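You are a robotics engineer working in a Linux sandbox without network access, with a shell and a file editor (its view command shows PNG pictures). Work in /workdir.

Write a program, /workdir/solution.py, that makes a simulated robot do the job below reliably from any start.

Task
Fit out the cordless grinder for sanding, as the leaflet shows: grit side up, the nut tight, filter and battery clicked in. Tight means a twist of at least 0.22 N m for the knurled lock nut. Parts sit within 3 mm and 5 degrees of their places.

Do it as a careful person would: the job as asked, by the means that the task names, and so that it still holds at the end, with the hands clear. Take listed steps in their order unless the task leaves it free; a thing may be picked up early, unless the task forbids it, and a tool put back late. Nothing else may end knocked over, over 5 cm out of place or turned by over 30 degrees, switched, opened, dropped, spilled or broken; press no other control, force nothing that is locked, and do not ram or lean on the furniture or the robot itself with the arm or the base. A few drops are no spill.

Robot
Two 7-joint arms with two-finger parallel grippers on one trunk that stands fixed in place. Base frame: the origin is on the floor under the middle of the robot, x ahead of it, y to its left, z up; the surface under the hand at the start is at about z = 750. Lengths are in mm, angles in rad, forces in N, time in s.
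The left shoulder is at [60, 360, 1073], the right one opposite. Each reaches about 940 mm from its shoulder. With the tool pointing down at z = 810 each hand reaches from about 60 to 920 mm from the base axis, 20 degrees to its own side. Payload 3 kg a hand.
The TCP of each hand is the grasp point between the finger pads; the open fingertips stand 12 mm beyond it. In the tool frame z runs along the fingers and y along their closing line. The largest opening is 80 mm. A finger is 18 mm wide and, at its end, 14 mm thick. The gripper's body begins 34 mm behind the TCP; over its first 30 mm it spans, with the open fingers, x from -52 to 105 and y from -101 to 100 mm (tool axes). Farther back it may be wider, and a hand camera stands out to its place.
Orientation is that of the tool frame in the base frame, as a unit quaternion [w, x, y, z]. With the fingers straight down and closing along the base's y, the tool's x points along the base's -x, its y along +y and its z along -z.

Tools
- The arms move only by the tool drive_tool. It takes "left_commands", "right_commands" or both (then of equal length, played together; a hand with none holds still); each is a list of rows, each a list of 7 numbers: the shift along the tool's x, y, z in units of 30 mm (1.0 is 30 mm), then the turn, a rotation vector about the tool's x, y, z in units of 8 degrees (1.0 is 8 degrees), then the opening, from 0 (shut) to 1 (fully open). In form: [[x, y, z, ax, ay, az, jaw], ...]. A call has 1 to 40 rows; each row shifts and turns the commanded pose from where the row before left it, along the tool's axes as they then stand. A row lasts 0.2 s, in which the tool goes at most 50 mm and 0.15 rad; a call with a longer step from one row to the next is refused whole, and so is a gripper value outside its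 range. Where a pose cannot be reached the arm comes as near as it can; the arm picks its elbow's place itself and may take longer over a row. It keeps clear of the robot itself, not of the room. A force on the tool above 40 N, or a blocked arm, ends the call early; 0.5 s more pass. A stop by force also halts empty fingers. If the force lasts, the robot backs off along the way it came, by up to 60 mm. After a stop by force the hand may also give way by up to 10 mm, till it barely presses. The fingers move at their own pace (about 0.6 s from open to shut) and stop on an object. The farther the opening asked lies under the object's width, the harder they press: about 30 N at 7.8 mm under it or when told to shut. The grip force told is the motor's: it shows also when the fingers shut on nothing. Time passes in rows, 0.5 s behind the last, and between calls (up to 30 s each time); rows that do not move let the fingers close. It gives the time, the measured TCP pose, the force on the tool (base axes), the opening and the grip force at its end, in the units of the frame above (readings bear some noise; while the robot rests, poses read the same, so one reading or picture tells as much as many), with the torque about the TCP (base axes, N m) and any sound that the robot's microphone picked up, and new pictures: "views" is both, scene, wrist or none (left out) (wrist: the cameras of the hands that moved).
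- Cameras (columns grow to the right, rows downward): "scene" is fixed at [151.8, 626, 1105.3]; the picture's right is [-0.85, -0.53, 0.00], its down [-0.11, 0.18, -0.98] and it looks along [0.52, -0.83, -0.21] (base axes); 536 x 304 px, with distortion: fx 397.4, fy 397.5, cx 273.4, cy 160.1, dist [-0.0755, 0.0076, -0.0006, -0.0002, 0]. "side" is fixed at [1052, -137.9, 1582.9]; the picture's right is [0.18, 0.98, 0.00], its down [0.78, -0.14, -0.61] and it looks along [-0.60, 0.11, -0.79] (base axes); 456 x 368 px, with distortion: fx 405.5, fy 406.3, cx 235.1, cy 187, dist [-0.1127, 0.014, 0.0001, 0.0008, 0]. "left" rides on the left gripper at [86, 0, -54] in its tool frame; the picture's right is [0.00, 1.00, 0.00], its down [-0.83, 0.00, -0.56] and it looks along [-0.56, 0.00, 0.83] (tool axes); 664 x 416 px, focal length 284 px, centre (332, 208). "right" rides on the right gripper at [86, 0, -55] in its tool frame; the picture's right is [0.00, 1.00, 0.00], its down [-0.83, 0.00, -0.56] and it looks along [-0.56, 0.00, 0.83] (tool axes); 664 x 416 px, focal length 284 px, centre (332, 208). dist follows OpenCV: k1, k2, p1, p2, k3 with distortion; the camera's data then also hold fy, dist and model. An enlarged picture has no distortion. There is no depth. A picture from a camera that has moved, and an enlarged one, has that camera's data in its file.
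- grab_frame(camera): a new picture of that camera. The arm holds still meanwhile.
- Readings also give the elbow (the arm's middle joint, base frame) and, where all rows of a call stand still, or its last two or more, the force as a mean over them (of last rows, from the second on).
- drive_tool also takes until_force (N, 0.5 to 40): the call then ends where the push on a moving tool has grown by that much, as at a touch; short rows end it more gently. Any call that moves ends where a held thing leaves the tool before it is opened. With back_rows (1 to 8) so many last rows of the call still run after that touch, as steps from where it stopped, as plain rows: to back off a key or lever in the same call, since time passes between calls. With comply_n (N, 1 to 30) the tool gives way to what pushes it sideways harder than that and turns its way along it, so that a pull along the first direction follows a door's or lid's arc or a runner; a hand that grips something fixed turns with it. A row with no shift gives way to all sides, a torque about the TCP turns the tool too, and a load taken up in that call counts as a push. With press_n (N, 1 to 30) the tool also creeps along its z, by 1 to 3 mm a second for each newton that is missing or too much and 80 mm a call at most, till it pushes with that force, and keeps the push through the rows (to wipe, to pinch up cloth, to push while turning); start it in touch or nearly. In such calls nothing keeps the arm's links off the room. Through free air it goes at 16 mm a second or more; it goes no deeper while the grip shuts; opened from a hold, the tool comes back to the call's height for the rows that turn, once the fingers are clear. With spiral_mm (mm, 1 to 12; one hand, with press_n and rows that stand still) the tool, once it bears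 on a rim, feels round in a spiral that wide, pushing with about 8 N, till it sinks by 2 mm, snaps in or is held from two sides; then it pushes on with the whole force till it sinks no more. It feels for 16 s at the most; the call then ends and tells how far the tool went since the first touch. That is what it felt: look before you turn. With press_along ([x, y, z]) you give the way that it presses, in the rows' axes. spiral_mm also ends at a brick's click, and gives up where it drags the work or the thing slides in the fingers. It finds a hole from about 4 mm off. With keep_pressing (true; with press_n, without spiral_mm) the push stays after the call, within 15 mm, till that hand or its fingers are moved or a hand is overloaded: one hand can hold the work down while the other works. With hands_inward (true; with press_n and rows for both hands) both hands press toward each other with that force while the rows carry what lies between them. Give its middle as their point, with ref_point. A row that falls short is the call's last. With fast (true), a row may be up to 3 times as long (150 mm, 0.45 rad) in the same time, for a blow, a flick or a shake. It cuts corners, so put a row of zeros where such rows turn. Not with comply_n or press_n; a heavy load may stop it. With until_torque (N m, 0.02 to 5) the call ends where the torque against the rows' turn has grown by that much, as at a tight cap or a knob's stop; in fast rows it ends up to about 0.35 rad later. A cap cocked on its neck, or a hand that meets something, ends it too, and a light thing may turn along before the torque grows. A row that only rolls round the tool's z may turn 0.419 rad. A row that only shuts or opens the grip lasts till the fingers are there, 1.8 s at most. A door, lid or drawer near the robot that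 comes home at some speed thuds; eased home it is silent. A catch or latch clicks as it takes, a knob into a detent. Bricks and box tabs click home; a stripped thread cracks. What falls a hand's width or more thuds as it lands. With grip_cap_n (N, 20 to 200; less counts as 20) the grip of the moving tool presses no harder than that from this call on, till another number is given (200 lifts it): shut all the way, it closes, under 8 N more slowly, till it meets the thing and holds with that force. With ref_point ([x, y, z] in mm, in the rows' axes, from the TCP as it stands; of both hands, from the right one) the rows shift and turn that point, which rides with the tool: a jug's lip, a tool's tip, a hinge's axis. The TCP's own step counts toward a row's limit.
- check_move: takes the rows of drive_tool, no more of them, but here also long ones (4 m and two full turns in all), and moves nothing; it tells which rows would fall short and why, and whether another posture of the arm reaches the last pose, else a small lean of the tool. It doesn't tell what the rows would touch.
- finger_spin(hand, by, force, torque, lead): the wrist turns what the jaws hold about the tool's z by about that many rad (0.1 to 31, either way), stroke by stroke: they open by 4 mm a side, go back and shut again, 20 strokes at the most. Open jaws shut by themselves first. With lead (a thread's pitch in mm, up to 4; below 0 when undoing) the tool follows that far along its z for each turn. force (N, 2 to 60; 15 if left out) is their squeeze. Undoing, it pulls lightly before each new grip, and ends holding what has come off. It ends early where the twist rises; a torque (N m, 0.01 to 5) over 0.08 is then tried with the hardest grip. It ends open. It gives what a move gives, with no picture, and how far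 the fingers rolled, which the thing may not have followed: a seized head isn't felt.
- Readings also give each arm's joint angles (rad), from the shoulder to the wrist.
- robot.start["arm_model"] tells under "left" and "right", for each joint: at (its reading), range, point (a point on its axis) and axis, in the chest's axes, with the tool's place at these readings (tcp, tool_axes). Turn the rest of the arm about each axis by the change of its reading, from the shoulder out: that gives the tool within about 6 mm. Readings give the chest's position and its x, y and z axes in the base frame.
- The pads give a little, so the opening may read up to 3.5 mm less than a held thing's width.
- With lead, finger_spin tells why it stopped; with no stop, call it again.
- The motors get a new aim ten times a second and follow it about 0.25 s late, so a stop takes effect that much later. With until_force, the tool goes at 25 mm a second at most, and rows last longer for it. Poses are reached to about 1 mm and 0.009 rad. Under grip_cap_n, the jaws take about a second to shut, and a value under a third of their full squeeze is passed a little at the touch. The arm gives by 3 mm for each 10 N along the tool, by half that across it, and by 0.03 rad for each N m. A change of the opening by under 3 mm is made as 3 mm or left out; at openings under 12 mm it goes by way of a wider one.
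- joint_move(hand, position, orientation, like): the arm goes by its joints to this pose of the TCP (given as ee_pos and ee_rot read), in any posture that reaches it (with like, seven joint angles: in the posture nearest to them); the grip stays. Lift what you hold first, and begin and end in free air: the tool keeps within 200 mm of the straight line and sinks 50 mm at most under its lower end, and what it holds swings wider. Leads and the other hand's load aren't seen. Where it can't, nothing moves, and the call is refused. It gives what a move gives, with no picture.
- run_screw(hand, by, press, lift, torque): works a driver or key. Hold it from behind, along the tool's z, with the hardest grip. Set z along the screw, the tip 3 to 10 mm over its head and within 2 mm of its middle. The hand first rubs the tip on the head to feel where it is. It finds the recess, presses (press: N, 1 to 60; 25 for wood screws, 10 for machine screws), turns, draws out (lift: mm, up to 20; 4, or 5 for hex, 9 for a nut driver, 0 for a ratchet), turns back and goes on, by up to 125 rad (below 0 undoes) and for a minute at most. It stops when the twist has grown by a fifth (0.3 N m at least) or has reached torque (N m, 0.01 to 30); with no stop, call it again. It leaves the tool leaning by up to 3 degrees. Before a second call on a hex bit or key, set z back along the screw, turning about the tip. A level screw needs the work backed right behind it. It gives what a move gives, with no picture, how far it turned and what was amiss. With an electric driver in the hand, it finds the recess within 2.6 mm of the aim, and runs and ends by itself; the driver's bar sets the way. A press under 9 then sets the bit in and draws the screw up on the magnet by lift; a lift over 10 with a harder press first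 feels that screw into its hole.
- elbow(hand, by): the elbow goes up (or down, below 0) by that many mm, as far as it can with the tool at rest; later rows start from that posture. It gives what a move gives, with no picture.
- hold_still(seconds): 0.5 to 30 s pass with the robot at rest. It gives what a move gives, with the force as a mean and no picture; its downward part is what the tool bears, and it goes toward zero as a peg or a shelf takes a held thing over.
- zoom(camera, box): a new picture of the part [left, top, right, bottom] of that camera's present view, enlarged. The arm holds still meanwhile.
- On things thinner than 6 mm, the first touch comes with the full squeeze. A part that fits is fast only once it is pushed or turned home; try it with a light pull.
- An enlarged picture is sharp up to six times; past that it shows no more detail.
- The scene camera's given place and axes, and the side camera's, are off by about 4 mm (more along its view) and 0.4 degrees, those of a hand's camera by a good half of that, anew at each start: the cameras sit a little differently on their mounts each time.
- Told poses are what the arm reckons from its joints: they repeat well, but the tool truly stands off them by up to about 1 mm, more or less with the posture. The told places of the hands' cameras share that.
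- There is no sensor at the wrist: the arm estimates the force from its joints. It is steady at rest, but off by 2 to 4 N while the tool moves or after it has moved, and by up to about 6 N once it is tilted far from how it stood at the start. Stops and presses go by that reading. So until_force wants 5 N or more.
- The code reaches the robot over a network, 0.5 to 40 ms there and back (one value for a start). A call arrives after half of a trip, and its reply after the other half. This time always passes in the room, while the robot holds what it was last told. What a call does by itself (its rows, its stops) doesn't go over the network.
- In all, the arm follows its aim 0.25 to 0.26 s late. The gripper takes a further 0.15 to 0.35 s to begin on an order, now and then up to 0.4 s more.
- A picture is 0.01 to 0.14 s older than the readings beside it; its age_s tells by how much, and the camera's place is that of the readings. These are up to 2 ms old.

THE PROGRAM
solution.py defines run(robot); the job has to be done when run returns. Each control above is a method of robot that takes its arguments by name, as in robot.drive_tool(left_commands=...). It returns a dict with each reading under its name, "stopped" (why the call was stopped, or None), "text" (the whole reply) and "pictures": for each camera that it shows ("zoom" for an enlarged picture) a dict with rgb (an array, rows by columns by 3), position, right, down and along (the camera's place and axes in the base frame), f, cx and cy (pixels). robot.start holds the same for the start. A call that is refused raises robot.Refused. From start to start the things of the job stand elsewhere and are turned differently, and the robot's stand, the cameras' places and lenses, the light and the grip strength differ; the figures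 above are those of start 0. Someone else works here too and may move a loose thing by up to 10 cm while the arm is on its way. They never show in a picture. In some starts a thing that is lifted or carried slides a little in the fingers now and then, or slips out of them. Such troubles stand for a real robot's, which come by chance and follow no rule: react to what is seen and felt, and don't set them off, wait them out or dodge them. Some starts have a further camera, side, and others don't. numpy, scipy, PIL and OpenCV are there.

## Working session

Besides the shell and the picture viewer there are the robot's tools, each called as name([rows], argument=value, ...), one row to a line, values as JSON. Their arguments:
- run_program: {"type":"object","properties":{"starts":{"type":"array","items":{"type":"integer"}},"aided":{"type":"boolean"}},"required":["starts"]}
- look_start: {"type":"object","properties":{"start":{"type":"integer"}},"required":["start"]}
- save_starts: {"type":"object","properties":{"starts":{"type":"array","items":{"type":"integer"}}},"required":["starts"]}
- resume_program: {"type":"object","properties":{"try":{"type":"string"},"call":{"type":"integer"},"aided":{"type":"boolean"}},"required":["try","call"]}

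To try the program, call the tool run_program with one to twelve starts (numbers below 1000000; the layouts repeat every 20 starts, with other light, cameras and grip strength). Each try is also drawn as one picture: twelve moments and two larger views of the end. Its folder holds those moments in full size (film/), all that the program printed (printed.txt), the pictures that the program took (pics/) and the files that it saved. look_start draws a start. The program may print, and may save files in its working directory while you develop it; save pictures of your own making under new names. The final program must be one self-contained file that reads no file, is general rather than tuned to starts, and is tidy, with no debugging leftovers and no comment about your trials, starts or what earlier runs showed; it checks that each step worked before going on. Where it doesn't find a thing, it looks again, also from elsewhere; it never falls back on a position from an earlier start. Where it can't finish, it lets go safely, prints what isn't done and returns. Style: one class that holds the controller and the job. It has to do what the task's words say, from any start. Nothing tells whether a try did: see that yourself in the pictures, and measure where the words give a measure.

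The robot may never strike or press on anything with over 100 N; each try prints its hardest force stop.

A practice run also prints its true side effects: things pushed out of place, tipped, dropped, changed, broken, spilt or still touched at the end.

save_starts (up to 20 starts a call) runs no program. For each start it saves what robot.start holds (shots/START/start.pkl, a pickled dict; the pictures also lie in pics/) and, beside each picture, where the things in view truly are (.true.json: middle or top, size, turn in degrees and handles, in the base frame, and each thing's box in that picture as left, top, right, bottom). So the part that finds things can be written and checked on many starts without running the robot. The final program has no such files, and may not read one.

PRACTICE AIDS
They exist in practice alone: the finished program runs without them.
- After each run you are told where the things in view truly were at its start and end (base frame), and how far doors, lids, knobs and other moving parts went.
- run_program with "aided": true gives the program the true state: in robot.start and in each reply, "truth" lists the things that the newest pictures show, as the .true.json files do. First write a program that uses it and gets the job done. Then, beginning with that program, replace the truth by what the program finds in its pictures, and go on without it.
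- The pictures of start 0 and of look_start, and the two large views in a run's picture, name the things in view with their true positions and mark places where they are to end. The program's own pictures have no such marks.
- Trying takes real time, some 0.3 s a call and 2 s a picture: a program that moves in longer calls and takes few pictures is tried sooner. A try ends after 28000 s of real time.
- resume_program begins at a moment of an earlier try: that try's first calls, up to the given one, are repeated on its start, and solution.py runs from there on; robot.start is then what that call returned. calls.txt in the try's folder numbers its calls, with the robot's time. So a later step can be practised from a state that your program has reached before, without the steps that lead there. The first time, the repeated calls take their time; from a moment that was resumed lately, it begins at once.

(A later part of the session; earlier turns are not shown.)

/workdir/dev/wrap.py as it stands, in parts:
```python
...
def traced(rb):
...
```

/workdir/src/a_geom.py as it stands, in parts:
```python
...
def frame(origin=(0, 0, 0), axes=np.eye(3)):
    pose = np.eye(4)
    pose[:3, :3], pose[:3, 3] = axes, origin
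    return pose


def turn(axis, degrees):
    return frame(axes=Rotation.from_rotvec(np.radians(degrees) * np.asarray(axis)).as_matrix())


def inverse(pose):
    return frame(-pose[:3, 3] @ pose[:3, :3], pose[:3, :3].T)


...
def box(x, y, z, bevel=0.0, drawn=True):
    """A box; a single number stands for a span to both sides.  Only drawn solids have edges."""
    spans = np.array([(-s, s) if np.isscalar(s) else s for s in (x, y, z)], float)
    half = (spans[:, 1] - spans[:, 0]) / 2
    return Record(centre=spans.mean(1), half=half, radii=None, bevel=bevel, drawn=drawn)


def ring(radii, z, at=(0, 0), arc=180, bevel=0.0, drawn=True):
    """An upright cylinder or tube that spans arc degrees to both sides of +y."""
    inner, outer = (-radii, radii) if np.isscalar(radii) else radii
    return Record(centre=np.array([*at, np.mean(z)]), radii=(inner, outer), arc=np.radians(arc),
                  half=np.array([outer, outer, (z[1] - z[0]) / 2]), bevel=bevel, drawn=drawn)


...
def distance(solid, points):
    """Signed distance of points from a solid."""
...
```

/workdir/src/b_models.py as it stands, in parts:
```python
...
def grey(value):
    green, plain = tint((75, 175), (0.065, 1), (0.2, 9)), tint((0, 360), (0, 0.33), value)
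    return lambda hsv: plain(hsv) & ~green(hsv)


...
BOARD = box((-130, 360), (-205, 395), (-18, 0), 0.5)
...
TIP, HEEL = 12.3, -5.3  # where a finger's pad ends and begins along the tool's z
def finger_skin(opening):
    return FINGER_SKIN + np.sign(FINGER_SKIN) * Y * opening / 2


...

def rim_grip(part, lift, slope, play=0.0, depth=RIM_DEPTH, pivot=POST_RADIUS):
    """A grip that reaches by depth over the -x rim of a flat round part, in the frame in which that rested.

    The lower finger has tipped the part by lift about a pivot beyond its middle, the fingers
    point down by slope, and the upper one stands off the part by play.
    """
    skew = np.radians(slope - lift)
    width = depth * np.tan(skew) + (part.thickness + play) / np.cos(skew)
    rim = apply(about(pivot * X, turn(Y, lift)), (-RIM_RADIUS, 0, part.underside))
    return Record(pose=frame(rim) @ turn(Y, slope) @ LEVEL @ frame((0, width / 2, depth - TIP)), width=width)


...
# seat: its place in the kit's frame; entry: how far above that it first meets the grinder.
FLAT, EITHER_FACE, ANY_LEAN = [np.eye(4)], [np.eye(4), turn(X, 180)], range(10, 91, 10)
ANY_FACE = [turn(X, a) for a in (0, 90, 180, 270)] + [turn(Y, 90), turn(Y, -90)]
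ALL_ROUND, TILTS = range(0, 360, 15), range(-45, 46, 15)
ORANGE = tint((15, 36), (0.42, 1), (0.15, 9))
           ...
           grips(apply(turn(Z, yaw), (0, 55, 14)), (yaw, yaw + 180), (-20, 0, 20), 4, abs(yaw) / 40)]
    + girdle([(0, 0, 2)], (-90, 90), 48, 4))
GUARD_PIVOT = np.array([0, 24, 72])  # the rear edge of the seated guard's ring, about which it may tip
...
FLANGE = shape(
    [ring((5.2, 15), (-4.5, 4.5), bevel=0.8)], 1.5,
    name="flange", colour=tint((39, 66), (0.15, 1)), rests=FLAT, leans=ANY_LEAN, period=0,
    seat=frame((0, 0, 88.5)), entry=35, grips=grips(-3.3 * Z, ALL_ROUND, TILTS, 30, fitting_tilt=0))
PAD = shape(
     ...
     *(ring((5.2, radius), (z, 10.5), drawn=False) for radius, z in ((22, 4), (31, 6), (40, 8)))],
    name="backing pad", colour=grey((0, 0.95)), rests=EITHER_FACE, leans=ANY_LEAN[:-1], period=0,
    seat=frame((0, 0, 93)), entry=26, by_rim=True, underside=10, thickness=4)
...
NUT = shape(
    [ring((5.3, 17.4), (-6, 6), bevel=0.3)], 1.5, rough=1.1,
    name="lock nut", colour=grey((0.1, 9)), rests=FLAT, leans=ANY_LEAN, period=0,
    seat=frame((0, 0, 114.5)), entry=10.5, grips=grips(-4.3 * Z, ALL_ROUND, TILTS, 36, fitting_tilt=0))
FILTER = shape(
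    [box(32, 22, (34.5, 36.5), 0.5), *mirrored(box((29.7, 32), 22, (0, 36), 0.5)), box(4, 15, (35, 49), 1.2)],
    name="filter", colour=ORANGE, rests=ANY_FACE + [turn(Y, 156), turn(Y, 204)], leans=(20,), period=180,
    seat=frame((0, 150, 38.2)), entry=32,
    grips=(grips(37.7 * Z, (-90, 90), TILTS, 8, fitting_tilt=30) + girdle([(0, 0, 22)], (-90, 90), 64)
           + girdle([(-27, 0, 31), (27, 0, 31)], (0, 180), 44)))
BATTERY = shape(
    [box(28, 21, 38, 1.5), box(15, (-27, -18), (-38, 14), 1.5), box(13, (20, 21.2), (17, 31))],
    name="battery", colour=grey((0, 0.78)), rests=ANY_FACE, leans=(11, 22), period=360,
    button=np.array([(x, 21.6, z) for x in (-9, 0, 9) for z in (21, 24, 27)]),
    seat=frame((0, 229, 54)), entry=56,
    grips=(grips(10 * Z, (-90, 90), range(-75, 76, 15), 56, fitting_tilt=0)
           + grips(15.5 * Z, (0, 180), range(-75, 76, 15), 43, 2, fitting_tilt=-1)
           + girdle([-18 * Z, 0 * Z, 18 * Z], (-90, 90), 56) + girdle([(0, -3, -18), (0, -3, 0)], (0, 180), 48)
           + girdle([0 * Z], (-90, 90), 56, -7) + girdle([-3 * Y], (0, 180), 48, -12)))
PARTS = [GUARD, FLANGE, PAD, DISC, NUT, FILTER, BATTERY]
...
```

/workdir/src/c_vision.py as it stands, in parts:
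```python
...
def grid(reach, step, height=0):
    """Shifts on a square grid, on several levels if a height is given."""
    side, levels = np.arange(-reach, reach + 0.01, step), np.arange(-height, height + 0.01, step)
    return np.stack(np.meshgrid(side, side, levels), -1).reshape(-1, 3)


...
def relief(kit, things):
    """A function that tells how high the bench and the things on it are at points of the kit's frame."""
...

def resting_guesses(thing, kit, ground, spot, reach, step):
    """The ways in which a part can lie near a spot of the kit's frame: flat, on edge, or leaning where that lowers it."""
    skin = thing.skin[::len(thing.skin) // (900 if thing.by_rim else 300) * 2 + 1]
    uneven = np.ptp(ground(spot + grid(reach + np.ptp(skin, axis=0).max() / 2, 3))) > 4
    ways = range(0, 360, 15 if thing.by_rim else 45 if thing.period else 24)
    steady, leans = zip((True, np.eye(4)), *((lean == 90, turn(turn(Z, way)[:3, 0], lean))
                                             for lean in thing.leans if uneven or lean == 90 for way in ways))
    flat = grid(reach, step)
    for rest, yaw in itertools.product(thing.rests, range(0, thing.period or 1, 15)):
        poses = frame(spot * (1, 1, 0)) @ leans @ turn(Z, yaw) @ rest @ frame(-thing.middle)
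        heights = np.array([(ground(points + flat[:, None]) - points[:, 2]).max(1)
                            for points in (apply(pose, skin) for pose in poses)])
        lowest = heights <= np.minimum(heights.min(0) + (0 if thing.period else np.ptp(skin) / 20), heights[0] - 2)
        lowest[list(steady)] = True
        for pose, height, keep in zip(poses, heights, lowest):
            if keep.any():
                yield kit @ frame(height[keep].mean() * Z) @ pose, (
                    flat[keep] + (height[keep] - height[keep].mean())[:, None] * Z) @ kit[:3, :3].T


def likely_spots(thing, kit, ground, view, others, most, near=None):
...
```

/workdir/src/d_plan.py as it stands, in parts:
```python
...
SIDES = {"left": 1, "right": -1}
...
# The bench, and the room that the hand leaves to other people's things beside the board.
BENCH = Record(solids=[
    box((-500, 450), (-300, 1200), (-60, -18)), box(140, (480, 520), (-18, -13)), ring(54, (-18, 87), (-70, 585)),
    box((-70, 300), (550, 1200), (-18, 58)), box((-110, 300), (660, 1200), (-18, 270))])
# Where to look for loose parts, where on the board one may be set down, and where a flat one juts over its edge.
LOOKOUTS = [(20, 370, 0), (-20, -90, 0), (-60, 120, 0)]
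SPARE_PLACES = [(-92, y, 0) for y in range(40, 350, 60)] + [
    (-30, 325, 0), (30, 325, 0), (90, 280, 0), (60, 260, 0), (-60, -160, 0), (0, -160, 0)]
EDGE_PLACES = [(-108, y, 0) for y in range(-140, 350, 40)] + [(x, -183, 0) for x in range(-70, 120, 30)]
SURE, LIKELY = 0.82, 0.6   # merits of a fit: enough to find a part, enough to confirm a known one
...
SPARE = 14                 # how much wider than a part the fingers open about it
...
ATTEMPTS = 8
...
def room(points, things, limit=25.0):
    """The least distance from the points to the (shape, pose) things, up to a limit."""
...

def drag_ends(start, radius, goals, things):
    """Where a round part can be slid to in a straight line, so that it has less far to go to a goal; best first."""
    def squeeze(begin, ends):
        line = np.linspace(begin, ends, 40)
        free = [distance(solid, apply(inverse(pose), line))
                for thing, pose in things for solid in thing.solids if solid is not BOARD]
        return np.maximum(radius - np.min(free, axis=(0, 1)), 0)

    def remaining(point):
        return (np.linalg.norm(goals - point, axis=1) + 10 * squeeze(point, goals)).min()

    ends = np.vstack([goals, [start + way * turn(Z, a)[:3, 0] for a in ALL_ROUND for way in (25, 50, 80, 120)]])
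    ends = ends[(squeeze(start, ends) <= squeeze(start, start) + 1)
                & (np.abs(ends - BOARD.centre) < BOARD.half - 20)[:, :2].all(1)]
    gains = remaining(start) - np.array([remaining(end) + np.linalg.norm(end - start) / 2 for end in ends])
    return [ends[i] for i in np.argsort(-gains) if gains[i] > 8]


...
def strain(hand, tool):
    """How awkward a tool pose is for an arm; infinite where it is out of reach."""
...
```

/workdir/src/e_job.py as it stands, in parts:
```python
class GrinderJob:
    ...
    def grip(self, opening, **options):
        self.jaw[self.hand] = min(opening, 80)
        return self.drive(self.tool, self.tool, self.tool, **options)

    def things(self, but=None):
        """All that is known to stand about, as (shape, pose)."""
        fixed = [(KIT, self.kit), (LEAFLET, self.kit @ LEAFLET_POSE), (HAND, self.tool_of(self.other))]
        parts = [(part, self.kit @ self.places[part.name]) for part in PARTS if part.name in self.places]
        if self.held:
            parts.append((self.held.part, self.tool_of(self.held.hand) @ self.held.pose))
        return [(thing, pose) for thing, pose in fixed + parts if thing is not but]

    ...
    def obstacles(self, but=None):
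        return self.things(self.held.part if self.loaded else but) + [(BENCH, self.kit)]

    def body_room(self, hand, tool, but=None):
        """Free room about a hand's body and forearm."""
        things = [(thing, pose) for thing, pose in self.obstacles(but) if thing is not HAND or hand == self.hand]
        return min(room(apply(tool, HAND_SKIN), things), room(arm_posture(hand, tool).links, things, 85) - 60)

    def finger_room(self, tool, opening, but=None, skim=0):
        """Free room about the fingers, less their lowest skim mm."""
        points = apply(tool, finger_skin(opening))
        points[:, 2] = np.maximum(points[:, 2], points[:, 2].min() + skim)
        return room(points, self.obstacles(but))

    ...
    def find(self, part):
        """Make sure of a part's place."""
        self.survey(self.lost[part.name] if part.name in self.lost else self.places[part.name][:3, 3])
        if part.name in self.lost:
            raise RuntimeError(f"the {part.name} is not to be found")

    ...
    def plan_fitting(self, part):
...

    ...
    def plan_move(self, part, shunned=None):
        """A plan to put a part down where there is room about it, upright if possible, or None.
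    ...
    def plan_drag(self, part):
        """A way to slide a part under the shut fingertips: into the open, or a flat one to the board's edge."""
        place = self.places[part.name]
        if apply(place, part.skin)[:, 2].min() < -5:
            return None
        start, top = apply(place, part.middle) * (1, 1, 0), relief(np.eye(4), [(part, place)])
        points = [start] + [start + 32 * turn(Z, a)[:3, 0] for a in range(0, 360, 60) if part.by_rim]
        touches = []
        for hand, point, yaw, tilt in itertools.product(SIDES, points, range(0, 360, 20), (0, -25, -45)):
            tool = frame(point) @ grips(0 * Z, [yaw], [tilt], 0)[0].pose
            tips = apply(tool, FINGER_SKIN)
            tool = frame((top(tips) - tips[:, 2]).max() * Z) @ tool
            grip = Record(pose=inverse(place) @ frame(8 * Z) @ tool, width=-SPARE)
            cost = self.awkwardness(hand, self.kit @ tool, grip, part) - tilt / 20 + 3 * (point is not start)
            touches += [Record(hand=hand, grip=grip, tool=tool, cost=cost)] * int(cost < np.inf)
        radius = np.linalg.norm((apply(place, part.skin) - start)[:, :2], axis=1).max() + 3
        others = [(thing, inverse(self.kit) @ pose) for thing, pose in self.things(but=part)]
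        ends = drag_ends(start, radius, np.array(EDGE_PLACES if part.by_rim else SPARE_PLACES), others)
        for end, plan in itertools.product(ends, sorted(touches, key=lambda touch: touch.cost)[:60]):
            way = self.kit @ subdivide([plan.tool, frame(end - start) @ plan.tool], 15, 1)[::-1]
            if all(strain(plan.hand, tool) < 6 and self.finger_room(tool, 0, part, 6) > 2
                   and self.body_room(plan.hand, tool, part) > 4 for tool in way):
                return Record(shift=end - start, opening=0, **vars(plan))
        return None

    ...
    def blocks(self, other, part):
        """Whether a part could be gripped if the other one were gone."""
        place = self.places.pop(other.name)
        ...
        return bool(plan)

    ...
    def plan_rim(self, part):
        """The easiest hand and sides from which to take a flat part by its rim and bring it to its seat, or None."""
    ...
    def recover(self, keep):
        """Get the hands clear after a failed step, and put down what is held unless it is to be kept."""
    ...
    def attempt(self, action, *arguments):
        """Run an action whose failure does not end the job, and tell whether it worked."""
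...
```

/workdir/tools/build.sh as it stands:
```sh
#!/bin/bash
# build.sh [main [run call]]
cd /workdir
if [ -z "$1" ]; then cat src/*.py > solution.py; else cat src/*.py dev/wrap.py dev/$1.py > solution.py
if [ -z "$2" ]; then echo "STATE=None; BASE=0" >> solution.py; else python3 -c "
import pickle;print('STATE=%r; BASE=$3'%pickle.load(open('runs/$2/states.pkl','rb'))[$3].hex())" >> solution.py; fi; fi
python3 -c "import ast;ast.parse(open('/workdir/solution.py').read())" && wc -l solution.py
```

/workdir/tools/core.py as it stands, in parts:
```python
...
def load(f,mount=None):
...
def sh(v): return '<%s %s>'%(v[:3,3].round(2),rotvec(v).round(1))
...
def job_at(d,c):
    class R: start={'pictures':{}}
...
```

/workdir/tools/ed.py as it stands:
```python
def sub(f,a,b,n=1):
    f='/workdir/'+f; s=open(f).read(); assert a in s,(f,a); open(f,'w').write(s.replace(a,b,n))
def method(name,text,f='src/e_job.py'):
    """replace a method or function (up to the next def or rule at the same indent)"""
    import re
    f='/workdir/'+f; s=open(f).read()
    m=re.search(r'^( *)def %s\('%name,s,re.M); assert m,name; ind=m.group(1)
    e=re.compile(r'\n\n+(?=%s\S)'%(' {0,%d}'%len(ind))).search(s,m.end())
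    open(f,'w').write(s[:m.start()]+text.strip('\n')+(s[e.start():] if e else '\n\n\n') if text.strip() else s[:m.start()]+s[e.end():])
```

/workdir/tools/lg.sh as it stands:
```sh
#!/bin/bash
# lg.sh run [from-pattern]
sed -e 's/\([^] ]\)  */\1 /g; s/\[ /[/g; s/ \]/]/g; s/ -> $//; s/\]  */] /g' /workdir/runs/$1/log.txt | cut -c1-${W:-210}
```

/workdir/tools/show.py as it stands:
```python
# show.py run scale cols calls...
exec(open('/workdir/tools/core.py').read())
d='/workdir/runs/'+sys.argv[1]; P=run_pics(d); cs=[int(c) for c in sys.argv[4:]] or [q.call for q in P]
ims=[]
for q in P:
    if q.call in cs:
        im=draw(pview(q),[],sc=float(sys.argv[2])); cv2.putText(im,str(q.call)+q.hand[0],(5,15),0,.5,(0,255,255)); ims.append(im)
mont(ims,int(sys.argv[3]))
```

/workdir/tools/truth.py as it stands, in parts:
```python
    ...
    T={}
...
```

```bash
cd /workdir && cat > tools/t_plan.py <<'E'
exec(open('/workdir/tools/core.py').read())
L=pickle.load(open('/workdir/tools/first.pkl','rb'))
for s in map(int,sys.argv[1:]):
    j=job_at('/workdir/'+L[s][0],L[s][1]); o='%d'%s
    j.reading.update({'left_ee_pos':[400,390,1150],'right_ee_pos':[400,-550,1150],'left_ee_rot':[0,0,1,0],'right_ee_rot':[0,0,1,0]})
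    for p in PARTS:
        t=time.time()
        if p.by_rim: pl=j.plan_rim(p); k='rim'
        else:
            pl=j.plan_fitting(p); k='fit'
            if not pl: pl=j.plan_move(p); k='move'
        o+=' | %s %s'%(p.name[-4:],'NONE' if not pl else k+pl.hand[0]+('' if k!='move' else ' c%.0f z%.1f'%(pl.grip.cost,pl.target[2,2])))
        j.places[p.name]=p.seat; j.fitted.append(p.name)
    print(o,flush=True)
E
cat > dev/m_one.py <<'E'
def main(rb):
    j=traced(rb); part=[p for p in PARTS if p.name not in j.fitted][0]
    step=dict(zip([p.name for p in PARTS],(j.fit_guard, j.slide_on, j.lay_on, j.lay_on, j.screw_on, j.click_in, j.click_in)))[part.name]
    global ATTEMPTS; ATTEMPTS=3
    j.recover(part.by_rim)
    if not j.held: j.find(part)
    j.attempt(j.install,part,step)
E
(python3 tools/t_plan.py 0 1 2 3 4 5 6 7 8 9 > /tmp/a.txt 2>&1 &  python3 tools/t_plan.py 10 11 12 13 14 15 16 17 18 19 > /tmp/b.txt 2>&1; wait); cat /tmp/a.txt /tmp/b.txt; tools/build.sh m_one 035_start10 84
```

```text
0 | uard fitl | ange mover c2 z1.0 |  pad riml | disc rimr |  nut fitr | lter fitr | tery movel c6 z1.0
1 | uard fitl | ange fitr |  pad riml | disc rimr |  nut mover c2 z1.0 | lter fitr | tery movel c8 z-0.0
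2 | uard fitl | ange fitr |  pad riml | disc riml |  nut fitr | lter fitr | tery movel c4 z1.0
3 | uard fitl | ange fitl |  pad riml | disc riml |  nut fitr | lter fitr | tery fitl
4 | uard fitl | ange mover c2 z1.0 |  pad riml | disc rimr |  nut NONE | lter fitr | tery movel c40 z1.0
5 | uard fitl | ange fitr |  pad riml | disc riml |  nut mover c2 z1.0 | lter fitr | tery fitl
6 | uard fitl | ange mover c2 z1.0 |  pad riml | disc rimr |  nut mover c2 z1.0 | lter fitr | tery NONE
7 | uard fitl | ange fitr |  pad riml | disc rimr |  nut NONE | lter fitr | tery movel c4 z1.0
8 | uard fitl | ange fitr |  pad riml | disc riml |  nut mover c3 z1.0 | lter fitr | tery movel c8 z-0.0
9 | uard fitl | ange fitr |  pad riml | disc riml |  nut NONE | lter fitr | tery movel c3 z1.0
10 | uard fitl | ange fitr |  pad riml | disc riml |  nut fitr | lter fitr | tery movel c8 z-0.0
11 | uard fitl | ange fitr |  pad riml | disc riml |  nut fitr | lter fitr | tery movel c4 z1.0
12 | uard fitl | ange fitr |  pad riml | disc rimr |  nut NONE | lter fitr | tery fitr
13 | uard fitl | ange fitl |  pad riml | disc riml |  nut mover c3 z1.0 | lter fitr | tery fitl
14 | uard fitl | ange fitr |  pad riml | disc riml |  nut NONE | lter fitr | tery fitr
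15 | uard fitl | ange fitr |  pad riml | disc riml |  nut fitr | lter fitr | tery movel c6 z1.0
16 | uard fitl | ange fitr |  pad riml | disc riml |  nut mover c4 z1.0 | lter fitr | tery fitl
17 | uard fitl | ange fitr |  pad riml | disc rimr |  nut mover c2 z1.0 | lter fitr | tery movel c40 z-0.0
18 | uard fitl | ange fitr |  pad riml | disc riml |  nut mover c3 z1.0 | lter fitr | tery movel c6 z1.0
19 | uard fitl | ange fitr |  pad riml | disc riml |  nut mover c2 z1.0 | lter fitr | tery movel c4 z1.0
1886 solution.py
```

resume_program(try="035_start10", call=84, aided=true)

```text
start 10: the program ran to its end; ended at 196 s after 38 calls; force stops 0; side effects: none; picture: runs/036_start10/film.png
truly, at the start (base frame, mm): disc guard middle [760.0, 197.0, 785.0], turned -90.0 degrees; brass inner flange middle [507.0, -97.0, 754.0], turned 177.0 degrees; rubber backing pad middle [765.0, 50.0, 803.0], turned -90.0 degrees; red fibre disc middle [765.0, -85.0, 805.0], turned -90.0 degrees; knurled lock nut middle [620.0, -227.0, 774.0], turned -78.0 degrees; orange dust filter middle [760.0, -235.0, 793.0], turned -90.0 degrees; battery pack middle [634.0, 281.0, 788.0], turned 90.0 degrees; cordless grinder middle [654.0, -21.0, 833.0], turned -90.0 degrees; used sanding disc middle [585.0, 455.0, 851.0], turned -90.0 degrees; grinder pad middle [585.0, 455.0, 844.0], turned to 0.0 degrees (shut 0.0, open 360.0); laminate chip middle [440.0, -315.0, 751.0], turned -30.0 degrees; flat file middle [655.0, 375.0, 752.0], turned 3.0 degrees; glue spreader middle [625.0, 605.0, 1021.0], turned -65.0 degrees; angle grinder middle [706.0, 455.0, 786.0], turned -180.0 degrees; grinder kit board middle [770.0, -35.0, 785.0], turned -90.0 degrees
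truly, at the end (base frame, mm): disc guard middle [655.0, -111.0, 857.0], turned -90.0 degrees; brass inner flange middle [511.0, -91.0, 764.0], turned 179.0 degrees; rubber backing pad middle [765.0, 50.0, 803.0], turned -90.0 degrees; red fibre disc middle [765.0, -85.0, 805.0], turned -90.0 degrees; knurled lock nut middle [656.0, -290.0, 774.0], turned -109.0 degrees; orange dust filter middle [760.0, -235.0, 793.0], turned -90.0 degrees; battery pack middle [634.0, 281.0, 788.0], turned 90.0 degrees; cordless grinder middle [654.0, -20.0, 833.0], turned -90.0 degrees; glue spreader middle [625.0, 605.0, 1021.0], turned -65.0 degrees; laminate chip middle [440.0, -315.0, 751.0], turned -30.0 degrees; used sanding disc middle [585.0, 455.0, 851.0], turned -90.0 degrees; grinder pad middle [585.0, 455.0, 844.0], turned to 0.0 degrees (shut 0.0, open 360.0); grinder kit board middle [770.0, -35.0, 785.0], turned -90.0 degrees; cut-off glue bottle middle [625.0, 605.0, 885.0], turned -90.0 degrees; laminate chip middle [525.0, 535.0, 751.0], turned -65.0 degrees
truly, parts that move: grinder pad turns from 0 (shut) to 360 (open) degrees: 0 at the start, 0 to 0 on the way, 0 at the end
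Fitting the flange: there is no room to grip the flange.
Fitting the flange: there is no room to grip the flange.
Fitting the flange: there is no room to grip the flange.
Trouble: the flange could not be fitted.
```

```bash
cd /workdir && W=170 tools/lg.sh 036_start10 | grep -v "\* \|travel" | head -40
```

```text
[84] recover False
[84] find flange -> (27s)
[84] survey [-145.35 32.47 131.29] -> (27s)
[84] look_at [-145.35 32.47 0.] -> view
[87] sight_kit -> moved [1.62 0.9 -0.73] kit <[654.6 -129.1 768.3] [-0.1 -0. -0.]> s0.80 n522
[88] search flange view -> None (17s)
[88] examine flange <[-144.4 38.5 -3.2] [90.7 -0.4 -0.4]> -> {part=flange place=<[-144.4 38.3 -3.] [90.2 -0.8 -0.8]> merit=0.96} (5s)
[89] examine flange <[-138.7 -15.7 -2.4] [-7. 80.2 -1.6]> -> {part=flange place=<[-140.5 1.2 -2.2] [-4.1 73.2 -5.1]> merit=0.87}
[90] examine flange <[-14. -37.2 67.7] [70.6 0.5 0.7]> -> {part=flange place=<[-27.8 -33.9 66.2] [90. 0.3 0.3]> merit=0.25}
[91] look_at [-144.43 38.26 -2.98] 230 [-0.02 -1. -0.] -> view (5s)
[93] sight_kit -> moved [0.17 -1.2 0.1] kit <[654.8 -130.4 768.4] [-0.1 -0. -0.1]> s0.80 n553
[94] examine flange <[-144.4 38.3 -3.] [90.2 -0.8 -0.8]> -> {part=flange place=<[-144.2 38.5 -3.7] [90.2 -0.4 -0.4]> merit=0.94}
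[95] install flange !! the flange could not be fitted
[95] is_fitted flange -> False
[95] slide_on flange !! there is no room to grip the flange
[95] fetch flange !! there is no room to grip the flange
[95] approach flange
[95] plan_fitting flange
[95] make_room flange -> (32s)
[95] move_aside flange -> False
[95] approach flange
[95] plan_move flange None
[95] blocks lock nut flange -> False
[95] plan_move flange
[95] drag flange -> False
[95] approach flange
[95] plan_drag flange
[95] move_aside lock nut [-144.2 38.47 -3.73] -> True (29s)
[95] approach lock nut -> {hand=right grip={pose=<[0. -0. 8.] [-142.8 109.6 0.]> width=36 cost=0.00 fits=True} opening=50 target=<[0.1 -159.9 6.] [0. 0. -30.]>} (11s)
[95] plan_move lock nut [-144.2 38.47 -3.73] -> {hand=right grip={pose=<[0. -0. 8.] [-142.8 109.6 0.]> width=36 cost=0.00 fits=True} opening=50 target=<[0.1 -159.9 6.] [0
[97] sight_kit -> moved [1.06 0.18 -0.4] kit <[655.8 -130.2 768.1] [-0. -0.1 0.]> s0.97 n120
[98] sight lock nut -> True <[-35.6 -97.8 6.5] [0.5 -0.5 0.2]> m0.92 n147
[101] take lock nut {hand=right grip={pose=<[0. -0. 8.] [-142.8 109.6 0.]> width=36 cost=0.00 fits=True} opening=50 target=<[0.1 -159.9 6.] [0. 0. -30.]>} -> (5s)
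[103] sight_held -> in hand <[-0.1 -0.2 8.7] [142.3 -109.6 0.6]> at <[-35.1 -97.5 30.9] [0.3 0.1 0.2]> m0.91
[104] set_down <[0.1 -159.9 6.] [0. 0. -30.]> -> (13s)
[106] sight_held -> in hand <[-0.3 -0.2 9.1] [141.9 -109.3 -0.7]> at <[0.4 -159.8 45.8] [-0.6 -0.3 -29.6]> m0.93
[107] line_up <[0.1 -159.9 6.] [0. 0. -30.]> 8 -> (4s)
[108] sight_held -> in hand <[-0.3 0.2 9.1] [142. -109.4 -0.9]> at <[-0.4 -159.4 13.4] [-0.1 -0.1 -30.]> m0.93
[109] sight_kit view -> moved [-0.08 0.2 -0.03] kit <[655.6 -130. 768.2] [0. -0. 0.]> s0.84 n74
[111] release
```

```bash
cd /workdir && python3 - <<'E'
exec(open('tools/ed.py').read())
sub('src/b_models.py','range(10, 91, 10)','range(10, 81, 10)')
sub('src/b_models.py','ANY_LEAN[:-1]','ANY_LEAN',2)
sub('src/b_models.py','''ALL_ROUND, TILTS =''','''FACE_OR_EDGE = FLAT + [turn(Z, a) @ turn(X, 90) for a in range(0, 180, 15)]
ALL_ROUND, TILTS =''')
sub('src/b_models.py','(0.15, 1)), rests=FLAT,','(0.15, 1)), rests=FACE_OR_EDGE,')
sub('src/b_models.py','grey((0.1, 9)), rests=FLAT,','grey((0.1, 9)), rests=FACE_OR_EDGE,')
sub('src/b_models.py','TILTS, 30, fitting_tilt=0))','TILTS, 30, fitting_tilt=0) + pinches(9))')
sub('src/b_models.py','TILTS, 36, fitting_tilt=0))','TILTS, 36, fitting_tilt=0) + pinches(12))')
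sub('src/b_models.py','''def rim_grip(''','''def pinches(width):
    """Grips on the faces of a ring that stands on its edge."""
    return [Record(pose=turn(Z, a) @ turn(X, side) @ frame(-TIP * Z), width=width, fits=False, cost=8)
            for a in ALL_ROUND for side in (-90, 90)]


def rim_grip(''')
method('resting_guesses','''
def resting_guesses(thing, kit, ground, spot, reach, step):
    """The ways in which a part can lie near a spot of the kit's frame: leaning where that lowers it."""
    skin = thing.skin[::len(thing.skin) // (900 if thing.by_rim else 300) * 2 + 1]
    around = ground(spot + grid(reach + np.ptp(skin, axis=0).max() / 2, 3))
    leans = FLAT + [turn(turn(Z, way)[:3, 0], lean) for lean in thing.leans if np.ptp(around) > 4
                    for way in range(0, 360, 15 if thing.by_rim else 45 if thing.period else 30)]
    flat = grid(reach, step)
    for rest, yaw in itertools.product(thing.rests, range(0, thing.period or 1, 15)):
        on_edge = not thing.period and abs(rest[2, 2]) < 0.5
        poses = frame(spot * (1, 1, 0)) @ (FLAT if on_edge else leans) @ turn(Z, yaw) @ rest @ frame(-thing.middle)
        heights = np.array([(ground(points + flat[:, None]) - points[:, 2]).max(1)
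                            for points in (apply(pose, skin) for pose in poses)])
        lowest = heights <= np.minimum(heights.min(0) + (0 if thing.period else np.ptp(skin) / 20), heights[0] - 2)
        lowest[0] = True
        for pose, height, keep in zip(poses, heights, lowest):
            if keep.any():
                yield kit @ frame(height[keep].mean() * Z) @ pose, (
                    flat[keep] + (height[keep] - height[keep].mean())[:, None] * Z) @ kit[:3, :3].T
''','src/c_vision.py')
E
python3 - <<'E'
exec(open('/workdir/tools/core.py').read())
L=pickle.load(open('/workdir/tools/first.pkl','rb'))
P={'left_ee_pos':[400,390,1150],'right_ee_pos':[400,-550,1150],'left_ee_rot':[0,0,1,0],'right_ee_rot':[0,0,1,0]}
j=job_at('runs/036_start10',95); t=time.time(); pl=j.plan_move(FLANGE); print(pl and (pl.hand,sh(j.places['flange']@pl.grip.pose),pl.grip.width,sh(pl.target)),time.time()-t)
j.places['flange']=pl.target; pl=j.plan_move(FLANGE); print(pl and (pl.hand,sh(j.places['flange']@pl.grip.pose),pl.grip.width,sh(pl.target)),time.time()-t)
j=job_at(*L[6]); j.reading.update(P); p=j.places['battery']; print(sh(p),p[:3,:3].round(2))
for g in BATTERY.grips:
    tool=j.kit@p@g.pose
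    if tool[2,2]<-.42 and g.cost==40 and strain('left',tool)<np.inf:
        print(g.width,tool[:3,2].round(1),tool[:3,0].round(1),'strain %.0f finger %.1f %.1f body %.1f own %.1f'%(strain('left',tool),j.finger_room(tool,g.width+SPARE,BATTERY,6),j.finger_room(tool,g.width+SPARE,BATTERY),j.body_room('left',tool),room(apply(g.pose, finger_skin(g.width + 6)), [(BATTERY, np.eye(4))])))
for s in (4,7,9,12,14):
    j=job_at(*L[s]); j.reading.update(P)
    for p in PARTS[:4]: j.places[p.name]=p.seat; j.fitted.append(p.name)
    print(s,j.blocks(FILTER,NUT))
E
python3 tools/show.py 036_start10 0.7 2 88 89 90 95
```

```text
('right', '<[-152.9    38.52    4.96] [166.3  -0.8  68.9]>', 9, '<[-92. 160.  15.] [ 80.9 -46.7 -46.7]>') 3.6738240718841553
('right', '<[-102.18  154.12   16.07] [-139.3  -37.3  -80.4]>', 30, '<[-92.  220.    4.5] [ 0.  0. 90.]>') 5.438418865203857
<[ -5.22 455.34  10.27] [-125.9   -3.7 -127. ]> [[-0.01  0.04  1.  ]
 [ 0.02 -1.    0.04]
 [ 1.    0.02  0.01]]
48 [-0.9 -0.  -0.5] [ 0.5  0.  -0.9] strain 6 finger 6.6 6.6 body -21.0 own 2.8
48 [-0.7 -0.  -0.7] [ 0.7  0.  -0.7] strain 2 finger 19.5 19.5 body -12.2 own 2.8
48 [-0.5 -0.  -0.9] [ 0.9  0.  -0.5] strain 2 finger 25.0 25.0 body -6.1 own 2.9
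48 [-0.3 -0.  -1. ] [ 1.   0.  -0.3] strain 2 finger 25.0 25.0 body 3.4 own 3.0
48 [ 0. -0. -1.] [1. 0. 0.] strain 1 finger 25.0 25.0 body -5.6 own 3.0
48 [ 0.3 -0.  -1. ] [1.  0.  0.3] strain 3 finger 24.2 24.2 body -16.9 own 3.0
48 [ 0.5  0.  -0.9] [0.9 0.  0.5] strain 5 finger 19.7 19.7 body -24.4 own 3.0
48 [ 0.7  0.  -0.7] [0.7 0.  0.7] strain 3 finger 17.8 17.8 body -26.4 own 3.0
48 [ 0.9  0.  -0.5] [0.5 0.  0.9] strain 0 finger 17.5 17.5 body -26.4 own 3.0
48 [ 0.9  0.  -0.5] [-0.5 -0.  -0.9] strain 3 finger 17.5 17.5 body -26.4 own 3.0
48 [ 0.5  0.  -0.9] [-0.9 -0.  -0.5] strain 7 finger 19.7 19.7 body -24.4 own 3.0
48 [ 0.3 -0.  -1. ] [-1.  -0.  -0.3] strain 2 finger 24.2 24.2 body -16.9 own 3.0
48 [ 0. -0. -1.] [-1. -0. -0.] strain 0 finger 25.0 25.0 body -5.6 own 3.0
48 [-0.3 -0.  -1. ] [-1.  -0.   0.3] strain 0 finger 25.0 25.0 body 3.4 own 3.0
48 [-0.5 -0.  -0.9] [-0.9 -0.   0.5] strain 0 finger 25.0 25.0 body -6.1 own 2.9
48 [-0.7 -0.  -0.7] [-0.7 -0.   0.7] strain 0 finger 19.5 19.5 body -12.2 own 2.8
48 [-0.9 -0.  -0.5] [-0.5 -0.   0.9] strain 4 finger 6.6 6.6 body -13.5 own 2.8
4 True
7 True
9 False
12 True
14 True
```

View /tmp/m.png

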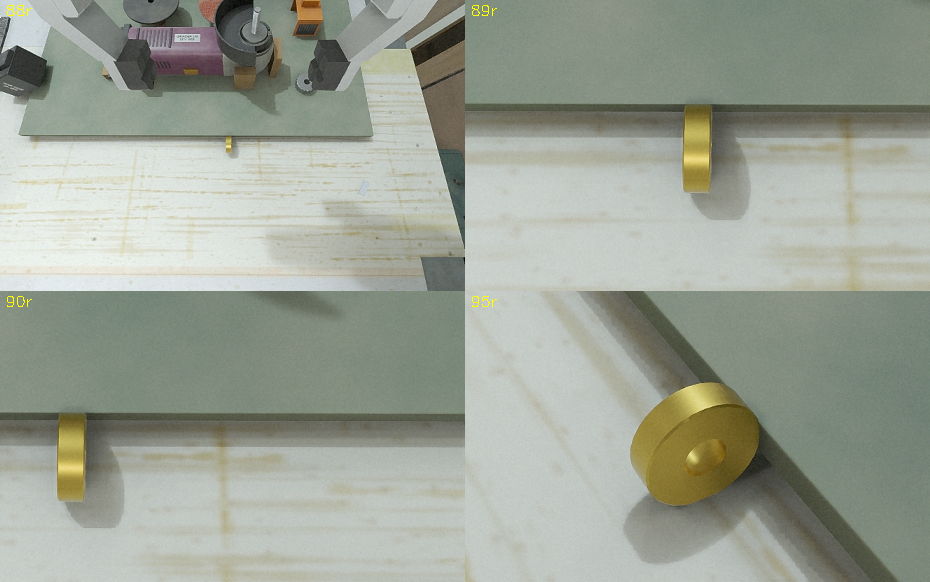

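```bash
cd /workdir && python3 - <<'E'
exec(open('tools/ed.py').read())
J='src/e_job.py'; D='src/d_plan.py'
sub(D,'''BENCH = Record(solids=[
    box((-500, 450), (-300, 1200), (-60, -18)), box(140, (480, 520), (-18, -13)), ring(54, (-18, 87), (-70, 585)),
    box((-70, 300), (550, 1200), (-18, 58)), box((-110, 300), (660, 1200), (-18, 270))])''','''BENCH_TOP = box((-500, 450), (-300, 1200), (-60, -18))
BENCH = Record(solids=[BENCH_TOP, box(140, (482, 520), (-18, -13)), ring(52, (-18, 85), (-70, 585)),
                       box((-70, 300), (552, 1200), (-18, 56)), box((-110, 300), (660, 1200), (-18, 270))])''')
sub(D,'''# Where to look for loose parts, where on the board one may be set down, and where a flat one juts over its edge.''',
'''# Where to look for loose parts, where there is room for one on the board and on the bench,
# and where a flat one juts over the board's edge.''')
sub(D,'''EDGE_PLACES =''','''BENCH_PLACES = [(-200, y, -18) for y in range(-100, 480, 40)]
EDGE_PLACES =''')
method('drag_ends','''
def drag_ends(start, radius, goals, floor, things):
    """Where a round part can be slid to in a straight line, so that it has less far to go to a goal; best first."""
    def squeeze(begin, ends):
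        line = np.linspace(begin, ends, 40)
        free = [distance(solid, apply(inverse(pose), line)) for thing, pose in things for solid in thing.solids
                if solid is not floor and solid is not BENCH_TOP]
        return np.maximum(radius - np.min(free, axis=(0, 1)), 0)

    def remaining(point):
        return (np.linalg.norm(goals - point, axis=1) + 10 * squeeze(point, goals)).min()

    ends = np.vstack([goals, [start + way * turn(Z, a)[:3, 0] for a in ALL_ROUND for way in (25, 50, 80, 120)]])
    ends = ends[(squeeze(start, ends) <= squeeze(start, start) + 1)
                & (np.abs(ends - floor.centre) < floor.half - 20)[:, :2].all(1)]
    gains = remaining(start) - np.array([remaining(end) + np.linalg.norm(end - start) / 2 for end in ends])
    return [ends[i] for i in np.argsort(-gains) if gains[i] > 8]
''',D)
sub(J,'''        if apply(place, part.skin)[:, 2].min() < -5:
            return None
        start, top = apply(place, part.middle) * (1, 1, 0), relief(np.eye(4), [(part, place)])
''','''        if apply(place, part.skin)[:, 2].min() > -5:
            floor, goals = BOARD, np.array(EDGE_PLACES if part.by_rim else SPARE_PLACES)
        elif part.by_rim:
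            return None
        else:
            floor, goals = BENCH_TOP, np.array(BENCH_PLACES)
        start, top = np.r_[apply(place, part.middle)[:2], goals[0, 2]], relief(np.eye(4), [(part, place)])
''')
sub(J,'''        others = [(thing, inverse(self.kit) @ pose) for thing, pose in self.things(but=part)]
        ends = drag_ends(start, radius, np.array(EDGE_PLACES if part.by_rim else SPARE_PLACES), others)
''','''        others = [(thing, inverse(self.kit) @ pose) for thing, pose in self.obstacles(but=part)]
        ends = drag_ends(start, radius, goals, floor, others)
''')
sub('src/b_models.py','''           + girdle([-18 * Z, 0 * Z, 18 * Z], (-90, 90), 56) + girdle([(0, -3, -18), (0, -3, 0)], (0, 180), 48)
           + girdle([0 * Z], (-90, 90), 56, -7) + girdle([-3 * Y], (0, 180), 48, -12)))''','''           + girdle([-18 * Z, 0 * Z, 18 * Z], (-90, 90), 56, (8, -7))
           + girdle([(0, -3, -18), (0, -3, 0)], (0, 180), 48, (8, -12))))''')
sub('src/b_models.py','girdle([(0, 0, 2)], (-90, 90), 48, 4)','girdle([(0, 0, 2)], (-90, 90), 48, (4,))')
method('girdle','''
def girdle(points, yaws, width, reaches=(8,)):
    """Grips from all round a closing line, for turning a part over; the fingertips reach so far beyond a point."""
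    return [Record(pose=frame(point) @ turn(Z, yaw) @ turn(Y, a) @ frame((reach - TIP) * Z), width=width, fits=False,
                   cost=8 if reach > 0 else 40)
            for point, yaw, a, reach in itertools.product(points, yaws, ALL_ROUND, reaches)]
''','src/b_models.py')
E
python3 - <<'E'
exec(open('/workdir/tools/core.py').read())
L=pickle.load(open('/workdir/tools/first.pkl','rb'))
P={'left_ee_pos':[400,390,1150],'right_ee_pos':[400,-550,1150],'left_ee_rot':[0,0,1,0],'right_ee_rot':[0,0,1,0]}
for s in 4,6,17:
    j=job_at(*L[s]); j.reading.update(P); t=time.time(); pl=j.plan_move(BATTERY); print(s,pl and (pl.hand,sh(j.places['battery']@pl.grip.pose),pl.grip.width,sh(pl.target)),time.time()-t)
    pl=j.plan_drag(BATTERY); print('  drag',pl and (pl.shift,sh(pl.tool)))
for s in (9,):
    j=job_at(*L[s]); j.reading.update(P)
    for p in PARTS[:4]: j.places[p.name]=p.seat; j.fitted.append(p.name)
    print(s,sh(j.kit),{k:sh(v) for k,v in j.places.items() if k not in j.fitted})
    pl=j.plan_drag(NUT); print('  drag',pl and (pl.shift,sh(pl.tool)))
    del j.places['filter']; R=[]
    for h in SIDES:
      for g in NUT.grips:
        tool=j.kit@j.places['lock nut']@g.pose
        if tool[2,2]<-.42 and strain(h,tool)<np.inf: R.append((min(2*j.finger_room(tool,50,NUT,6),j.body_room(h,tool)),j.finger_room(tool,50,NUT),j.body_room(h,tool),h,tool[:3,2]))
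    for r in sorted(R,key=lambda r:-r[0])[:4]: print(r)
E
grep -h "plan_fitting lock\|plan_move lock" runs/033_start9/log.txt | cut -c1-200
```

```text
4 ('left', '<[ 18.06 432.88  15.61] [  -0.4 -152.9    1.9]>', 56, '<[-31.45 322.49  38.  ] [  0.   0. 150.]>') 1.6601436138153076
  drag (array([-120.,    0.,    0.]), '<[ -8.86 432.47  37.06] [ 61.6 169.1  -0. ]>')
6 ('left', '<[  0.72 458.97  33.74] [   3.4 -165.5    1.8]>', 48, '<[ 30.  327.9  28. ] [  0. -90.   0.]>') 1.2740747928619385
  drag (array([-194.65,  -38.23,    0.  ]), '<[ -5.35 458.23  50.48] [ 61.6 169.1  -0. ]>')
17 ('left', '<[ 33.99 428.47  12.62] [ -17.4 -145.8   24. ]>', 56, '<[-92.  340.   21.2] [-69.3 -69.3  69.3]>') 1.337658405303955
  drag (array([-120.,    0.,    0.]), '<[ 13.99 431.    51.32] [ 61.6 169.1  -0. ]>')
9 <[604.98 -79.83 766.81] [-0.   0.1 -0. ]> {'battery': '<[-40.55 349.33  20.57] [-86.7  29.5 -29.2]>', 'lock nut': '<[-136.     54.76    0.01] [ 11.5 -86.1 -12. ]>', 'filter': '<[ 105.14 -105.53    0.08] [-0.1  0.1  0.3]>'}
  drag (array([-64.  ,   5.35,   0.  ]), '<[-136.     54.65   29.4 ] [ 61.6 169.1  -0. ]>')
(np.float64(4.6906307770219655), np.float64(-3.4857655071754152), np.float64(9.621474831070145), 'left', array([ 0.67, -0.18, -0.72]))
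(np.float64(4.6906307770219655), np.float64(-3.4857655071754152), np.float64(9.621474831070145), 'right', array([ 0.67, -0.18, -0.72]))
(np.float64(4.4542985915499), np.float64(-3.556322541414943), np.float64(9.421783233131805), 'left', array([ 0.66,  0.18, -0.72]))
(np.float64(4.4542985915499), np.float64(-3.556322541414943), np.float64(9.421783233131805), 'right', array([ 0.66,  0.18, -0.72]))
```

```bash
cd /workdir && tools/build.sh m_one 035_start10 84
```

```text
1900 solution.py
```

resume_program(try="035_start10", call=84, aided=true)

```text
start 10: the program ran to its end; ended at 262 s after 116 calls; force stops 0; side effects: none; picture: runs/037_start10/film.png
truly, at the start (base frame, mm): disc guard middle [760.0, 197.0, 785.0], turned -90.0 degrees; brass inner flange middle [507.0, -97.0, 754.0], turned 177.0 degrees; rubber backing pad middle [765.0, 50.0, 803.0], turned -90.0 degrees; red fibre disc middle [765.0, -85.0, 805.0], turned -90.0 degrees; knurled lock nut middle [620.0, -227.0, 774.0], turned -78.0 degrees; orange dust filter middle [760.0, -235.0, 793.0], turned -90.0 degrees; battery pack middle [634.0, 281.0, 788.0], turned 90.0 degrees; cordless grinder middle [654.0, -21.0, 833.0], turned -90.0 degrees; used sanding disc middle [585.0, 455.0, 851.0], turned -90.0 degrees; grinder pad middle [585.0, 455.0, 844.0], turned to 0.0 degrees (shut 0.0, open 360.0); laminate chip middle [440.0, -315.0, 751.0], turned -30.0 degrees; flat file middle [655.0, 375.0, 752.0], turned 3.0 degrees; glue spreader middle [625.0, 605.0, 1021.0], turned -65.0 degrees; angle grinder middle [706.0, 455.0, 786.0], turned -180.0 degrees; grinder kit board middle [770.0, -35.0, 785.0], turned -90.0 degrees
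truly, at the end (base frame, mm): disc guard middle [655.0, -111.0, 857.0], turned -90.0 degrees; brass inner flange middle [563.0, 30.0, 782.0], turned 120.0 degrees; rubber backing pad middle [765.0, 50.0, 803.0], turned -90.0 degrees; red fibre disc middle [765.0, -85.0, 805.0], turned -90.0 degrees; knurled lock nut middle [620.0, -227.0, 774.0], turned -78.0 degrees; orange dust filter middle [760.0, -235.0, 793.0], turned -90.0 degrees; battery pack middle [634.0, 281.0, 788.0], turned 90.0 degrees; cordless grinder middle [654.0, -20.0, 833.0], turned -90.0 degrees; grinder kit board middle [770.0, -35.0, 785.0], turned -90.0 degrees; glue spreader middle [625.0, 605.0, 1021.0], turned -65.0 degrees; used sanding disc middle [585.0, 455.0, 851.0], turned -90.0 degrees; grinder pad middle [585.0, 455.0, 844.0], turned to 0.0 degrees (shut 0.0, open 360.0); grinder leaflet middle [916.0, -35.0, 901.0], turned -90.0 degrees; cut-off glue bottle middle [625.0, 605.0, 885.0], turned -90.0 degrees; laminate chip middle [440.0, -315.0, 751.0], turned -30.0 degrees; laminate chip middle [525.0, 535.0, 751.0], turned -65.0 degrees
truly, parts that move: grinder pad turns from 0 (shut) to 360 (open) degrees: 0 at the start, 0 to 0 on the way, 0 at the end
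Fitting the flange: the fingers met something on their way to the flange.
Fitting the flange: the right hand fell short by 4 mm and 0 degrees.
Fitting the flange: no free way for the right hand.
Trouble: the flange could not be fitted.
```

```bash
cd /workdir && W=170 tools/lg.sh 037_start10 | grep -v "\* \|travel\|sight_kit\|line_up" | tail -n +10 | head -50
```

```text
[92] look_at [-144.54 38.32 -2.99] 230 [-0.02 -1. -0.] -> view
[95] examine flange <[-144.5 38.3 -3.] [90.1 -0.8 -0.8]> -> {part=flange place=<[-144.1 38.5 -3.6] [90.2 -0.5 -0.5]> merit=0.94}
[96] install flange !! the flange could not be fitted
[96] is_fitted flange -> False
[96] slide_on flange !! e fingers met something on their way to the flange
[96] fetch flange !! e fingers met something on their way to the flange
[96] approach flange
[96] plan_fitting flange
[96] make_room flange -> (48s)
[96] move_aside flange -> True (48s)
[96] approach flange -> {hand=right grip={pose=<[-8.7 8.7 -0.] [84.9 35.2 35.2]> width=9 fits=False cost=8} opening=23 target=<[-92. 160. 15.] [80.9 -46.7 -46.7]>} (15s)
[96] plan_move flange None -> {hand=right grip={pose=<[-8.7 8.7 -0.] [84.9 35.2 35.2]> width=9 fits=False cost=8} opening=23 target=<[-92. 160. 15.] [80.9 -46.7 -46.7]>}
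[99] sight flange -> True <[-144.2 38.4 -3.5] [90.1 -0.6 -0.6]> m1.00 n58
[102] take flange {hand=right grip={pose=<[-8.7 8.7 -0.] [84.9 35.2 35.2]> width=9 fits=False cost=8} opening=23 target=<[-92. 160. 15.] [80.9 -46.7 -46.7]>} -> (6s)
[104] sight_held -> in hand <[-0.1 -0.4 13.] [-84.8 -35.3 -35.3]> at <[-144.6 39. 20.7] [90.2 -0.5 -0.5]> m0.99
[105] set_down <[-92. 160. 15.] [80.9 -46.7 -46.7]> -> (27s)
[108] sight_held -> in hand <[-0.6 -0.1 12.3] [-84.7 -35.5 -35.2]> at <[-92.9 160.5 55.1] [81.4 -46.8 -46.7]> m1.00
[110] sight_held -> in hand <[-0.3 -0.1 12.3] [-84.7 -35.4 -35.2]> at <[-91.6 160.1 23.8] [80.8 -46.7 -46.7]> m1.00
[113] sight_held -> in hand <[-0.4 -0.1 12.7] [-84.6 -35.4 -35.2]> at <[-92.2 159.9 22.6] [80.8 -46.7 -46.9]> m1.00
[116] release
[116] back_off
[118] approach flange
[118] plan_fitting flange
[118] make_room flange !! e fingers met something on their way to the flange
[118] move_aside flange !! e fingers met something on their way to the flange
[118] approach flange !! e fingers met something on their way to the flange
[118] plan_move flange None -> {hand=right grip={pose=<[0. 1.1 11.8] [110.4 110.4 -29.6]> width=30 cost=3.00 fits=False} opening=44 target=<[-92. 220. 4.5] [0. 0. 90.]>}
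[121] sight flange -> True <[-92.5 159.5 14.5] [81.4 -47. -46.6]> m0.97 n124
[124] recover
[124] find flange -> (16s)
[124] survey [-92.5 159.54 14.49] -> (16s)
[124] look_at [-92.5 159.54 0.] -> view (12s)
[125] CHECK right : row 1, 2, 3 (row 1: joint 5 at its end ; short by 67.0 mm and 0.873 rad; AP)
[126] CHECK right : row 5, 6, 7, 8, 9 (row 5: joint 5, 6 at its end ; short by 2.0 mm and 0.07 rad; AP)
[131] sight flange -> True <[-92.6 159.6 14.4] [81.6 -47. -46.4]> m0.97 n109
[132] sight backing pad -> True <[109.6 179.5 28.4] [0.1 0. -0.]> m0.92 n207
[133] sight fibre disc -> True <[110.9 44. 35.6] [0.3 0.5 -3.3]> m0.90 n151
[134] sight lock nut -> True <[-35.5 -96.9 6.3] [0.3 -1.2 0.2]> m0.91 n148
[135] sight battery -> True <[-21.2 410.2 16.5] [-113.2 -0.4 2.8]> m0.92 n255
[136] is_fitted flange -> False
[136] slide_on flange !! the right hand fell short by 4 mm and 0 degrees
[136] fetch flange !! the right hand fell short by 4 mm and 0 degrees
[136] approach flange
[136] plan_fitting flange
[136] make_room flange !! the right hand fell short by 4 mm and 0 degrees
[136] move_aside flange !! the right hand fell short by 4 mm and 0 degrees
[136] approach flange !! the right hand fell short by 4 mm and 0 degrees
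[136] plan_move flange None -> {hand=right grip={pose=<[0. 1.1 11.8] [110.4 110.4 -29.6]> width=30 cost=3.00 fits=False} opening=44 target=<[-92. 220. 4.5] [0. 0. 90.]>}
[137] CHECK right : row 3 (row 3: joint 5 at its end ; short by 23.0 mm and 0.279 rad; no clear posture reaches the last pose from here; it does with the tool turned by [
[138] CHECK right : row 9 (row 9: joint 2, 5 at its end ; short by 22.0 mm and 0.017 rad; no clear posture reaches the last pose from here; it does with the tool turned b
```

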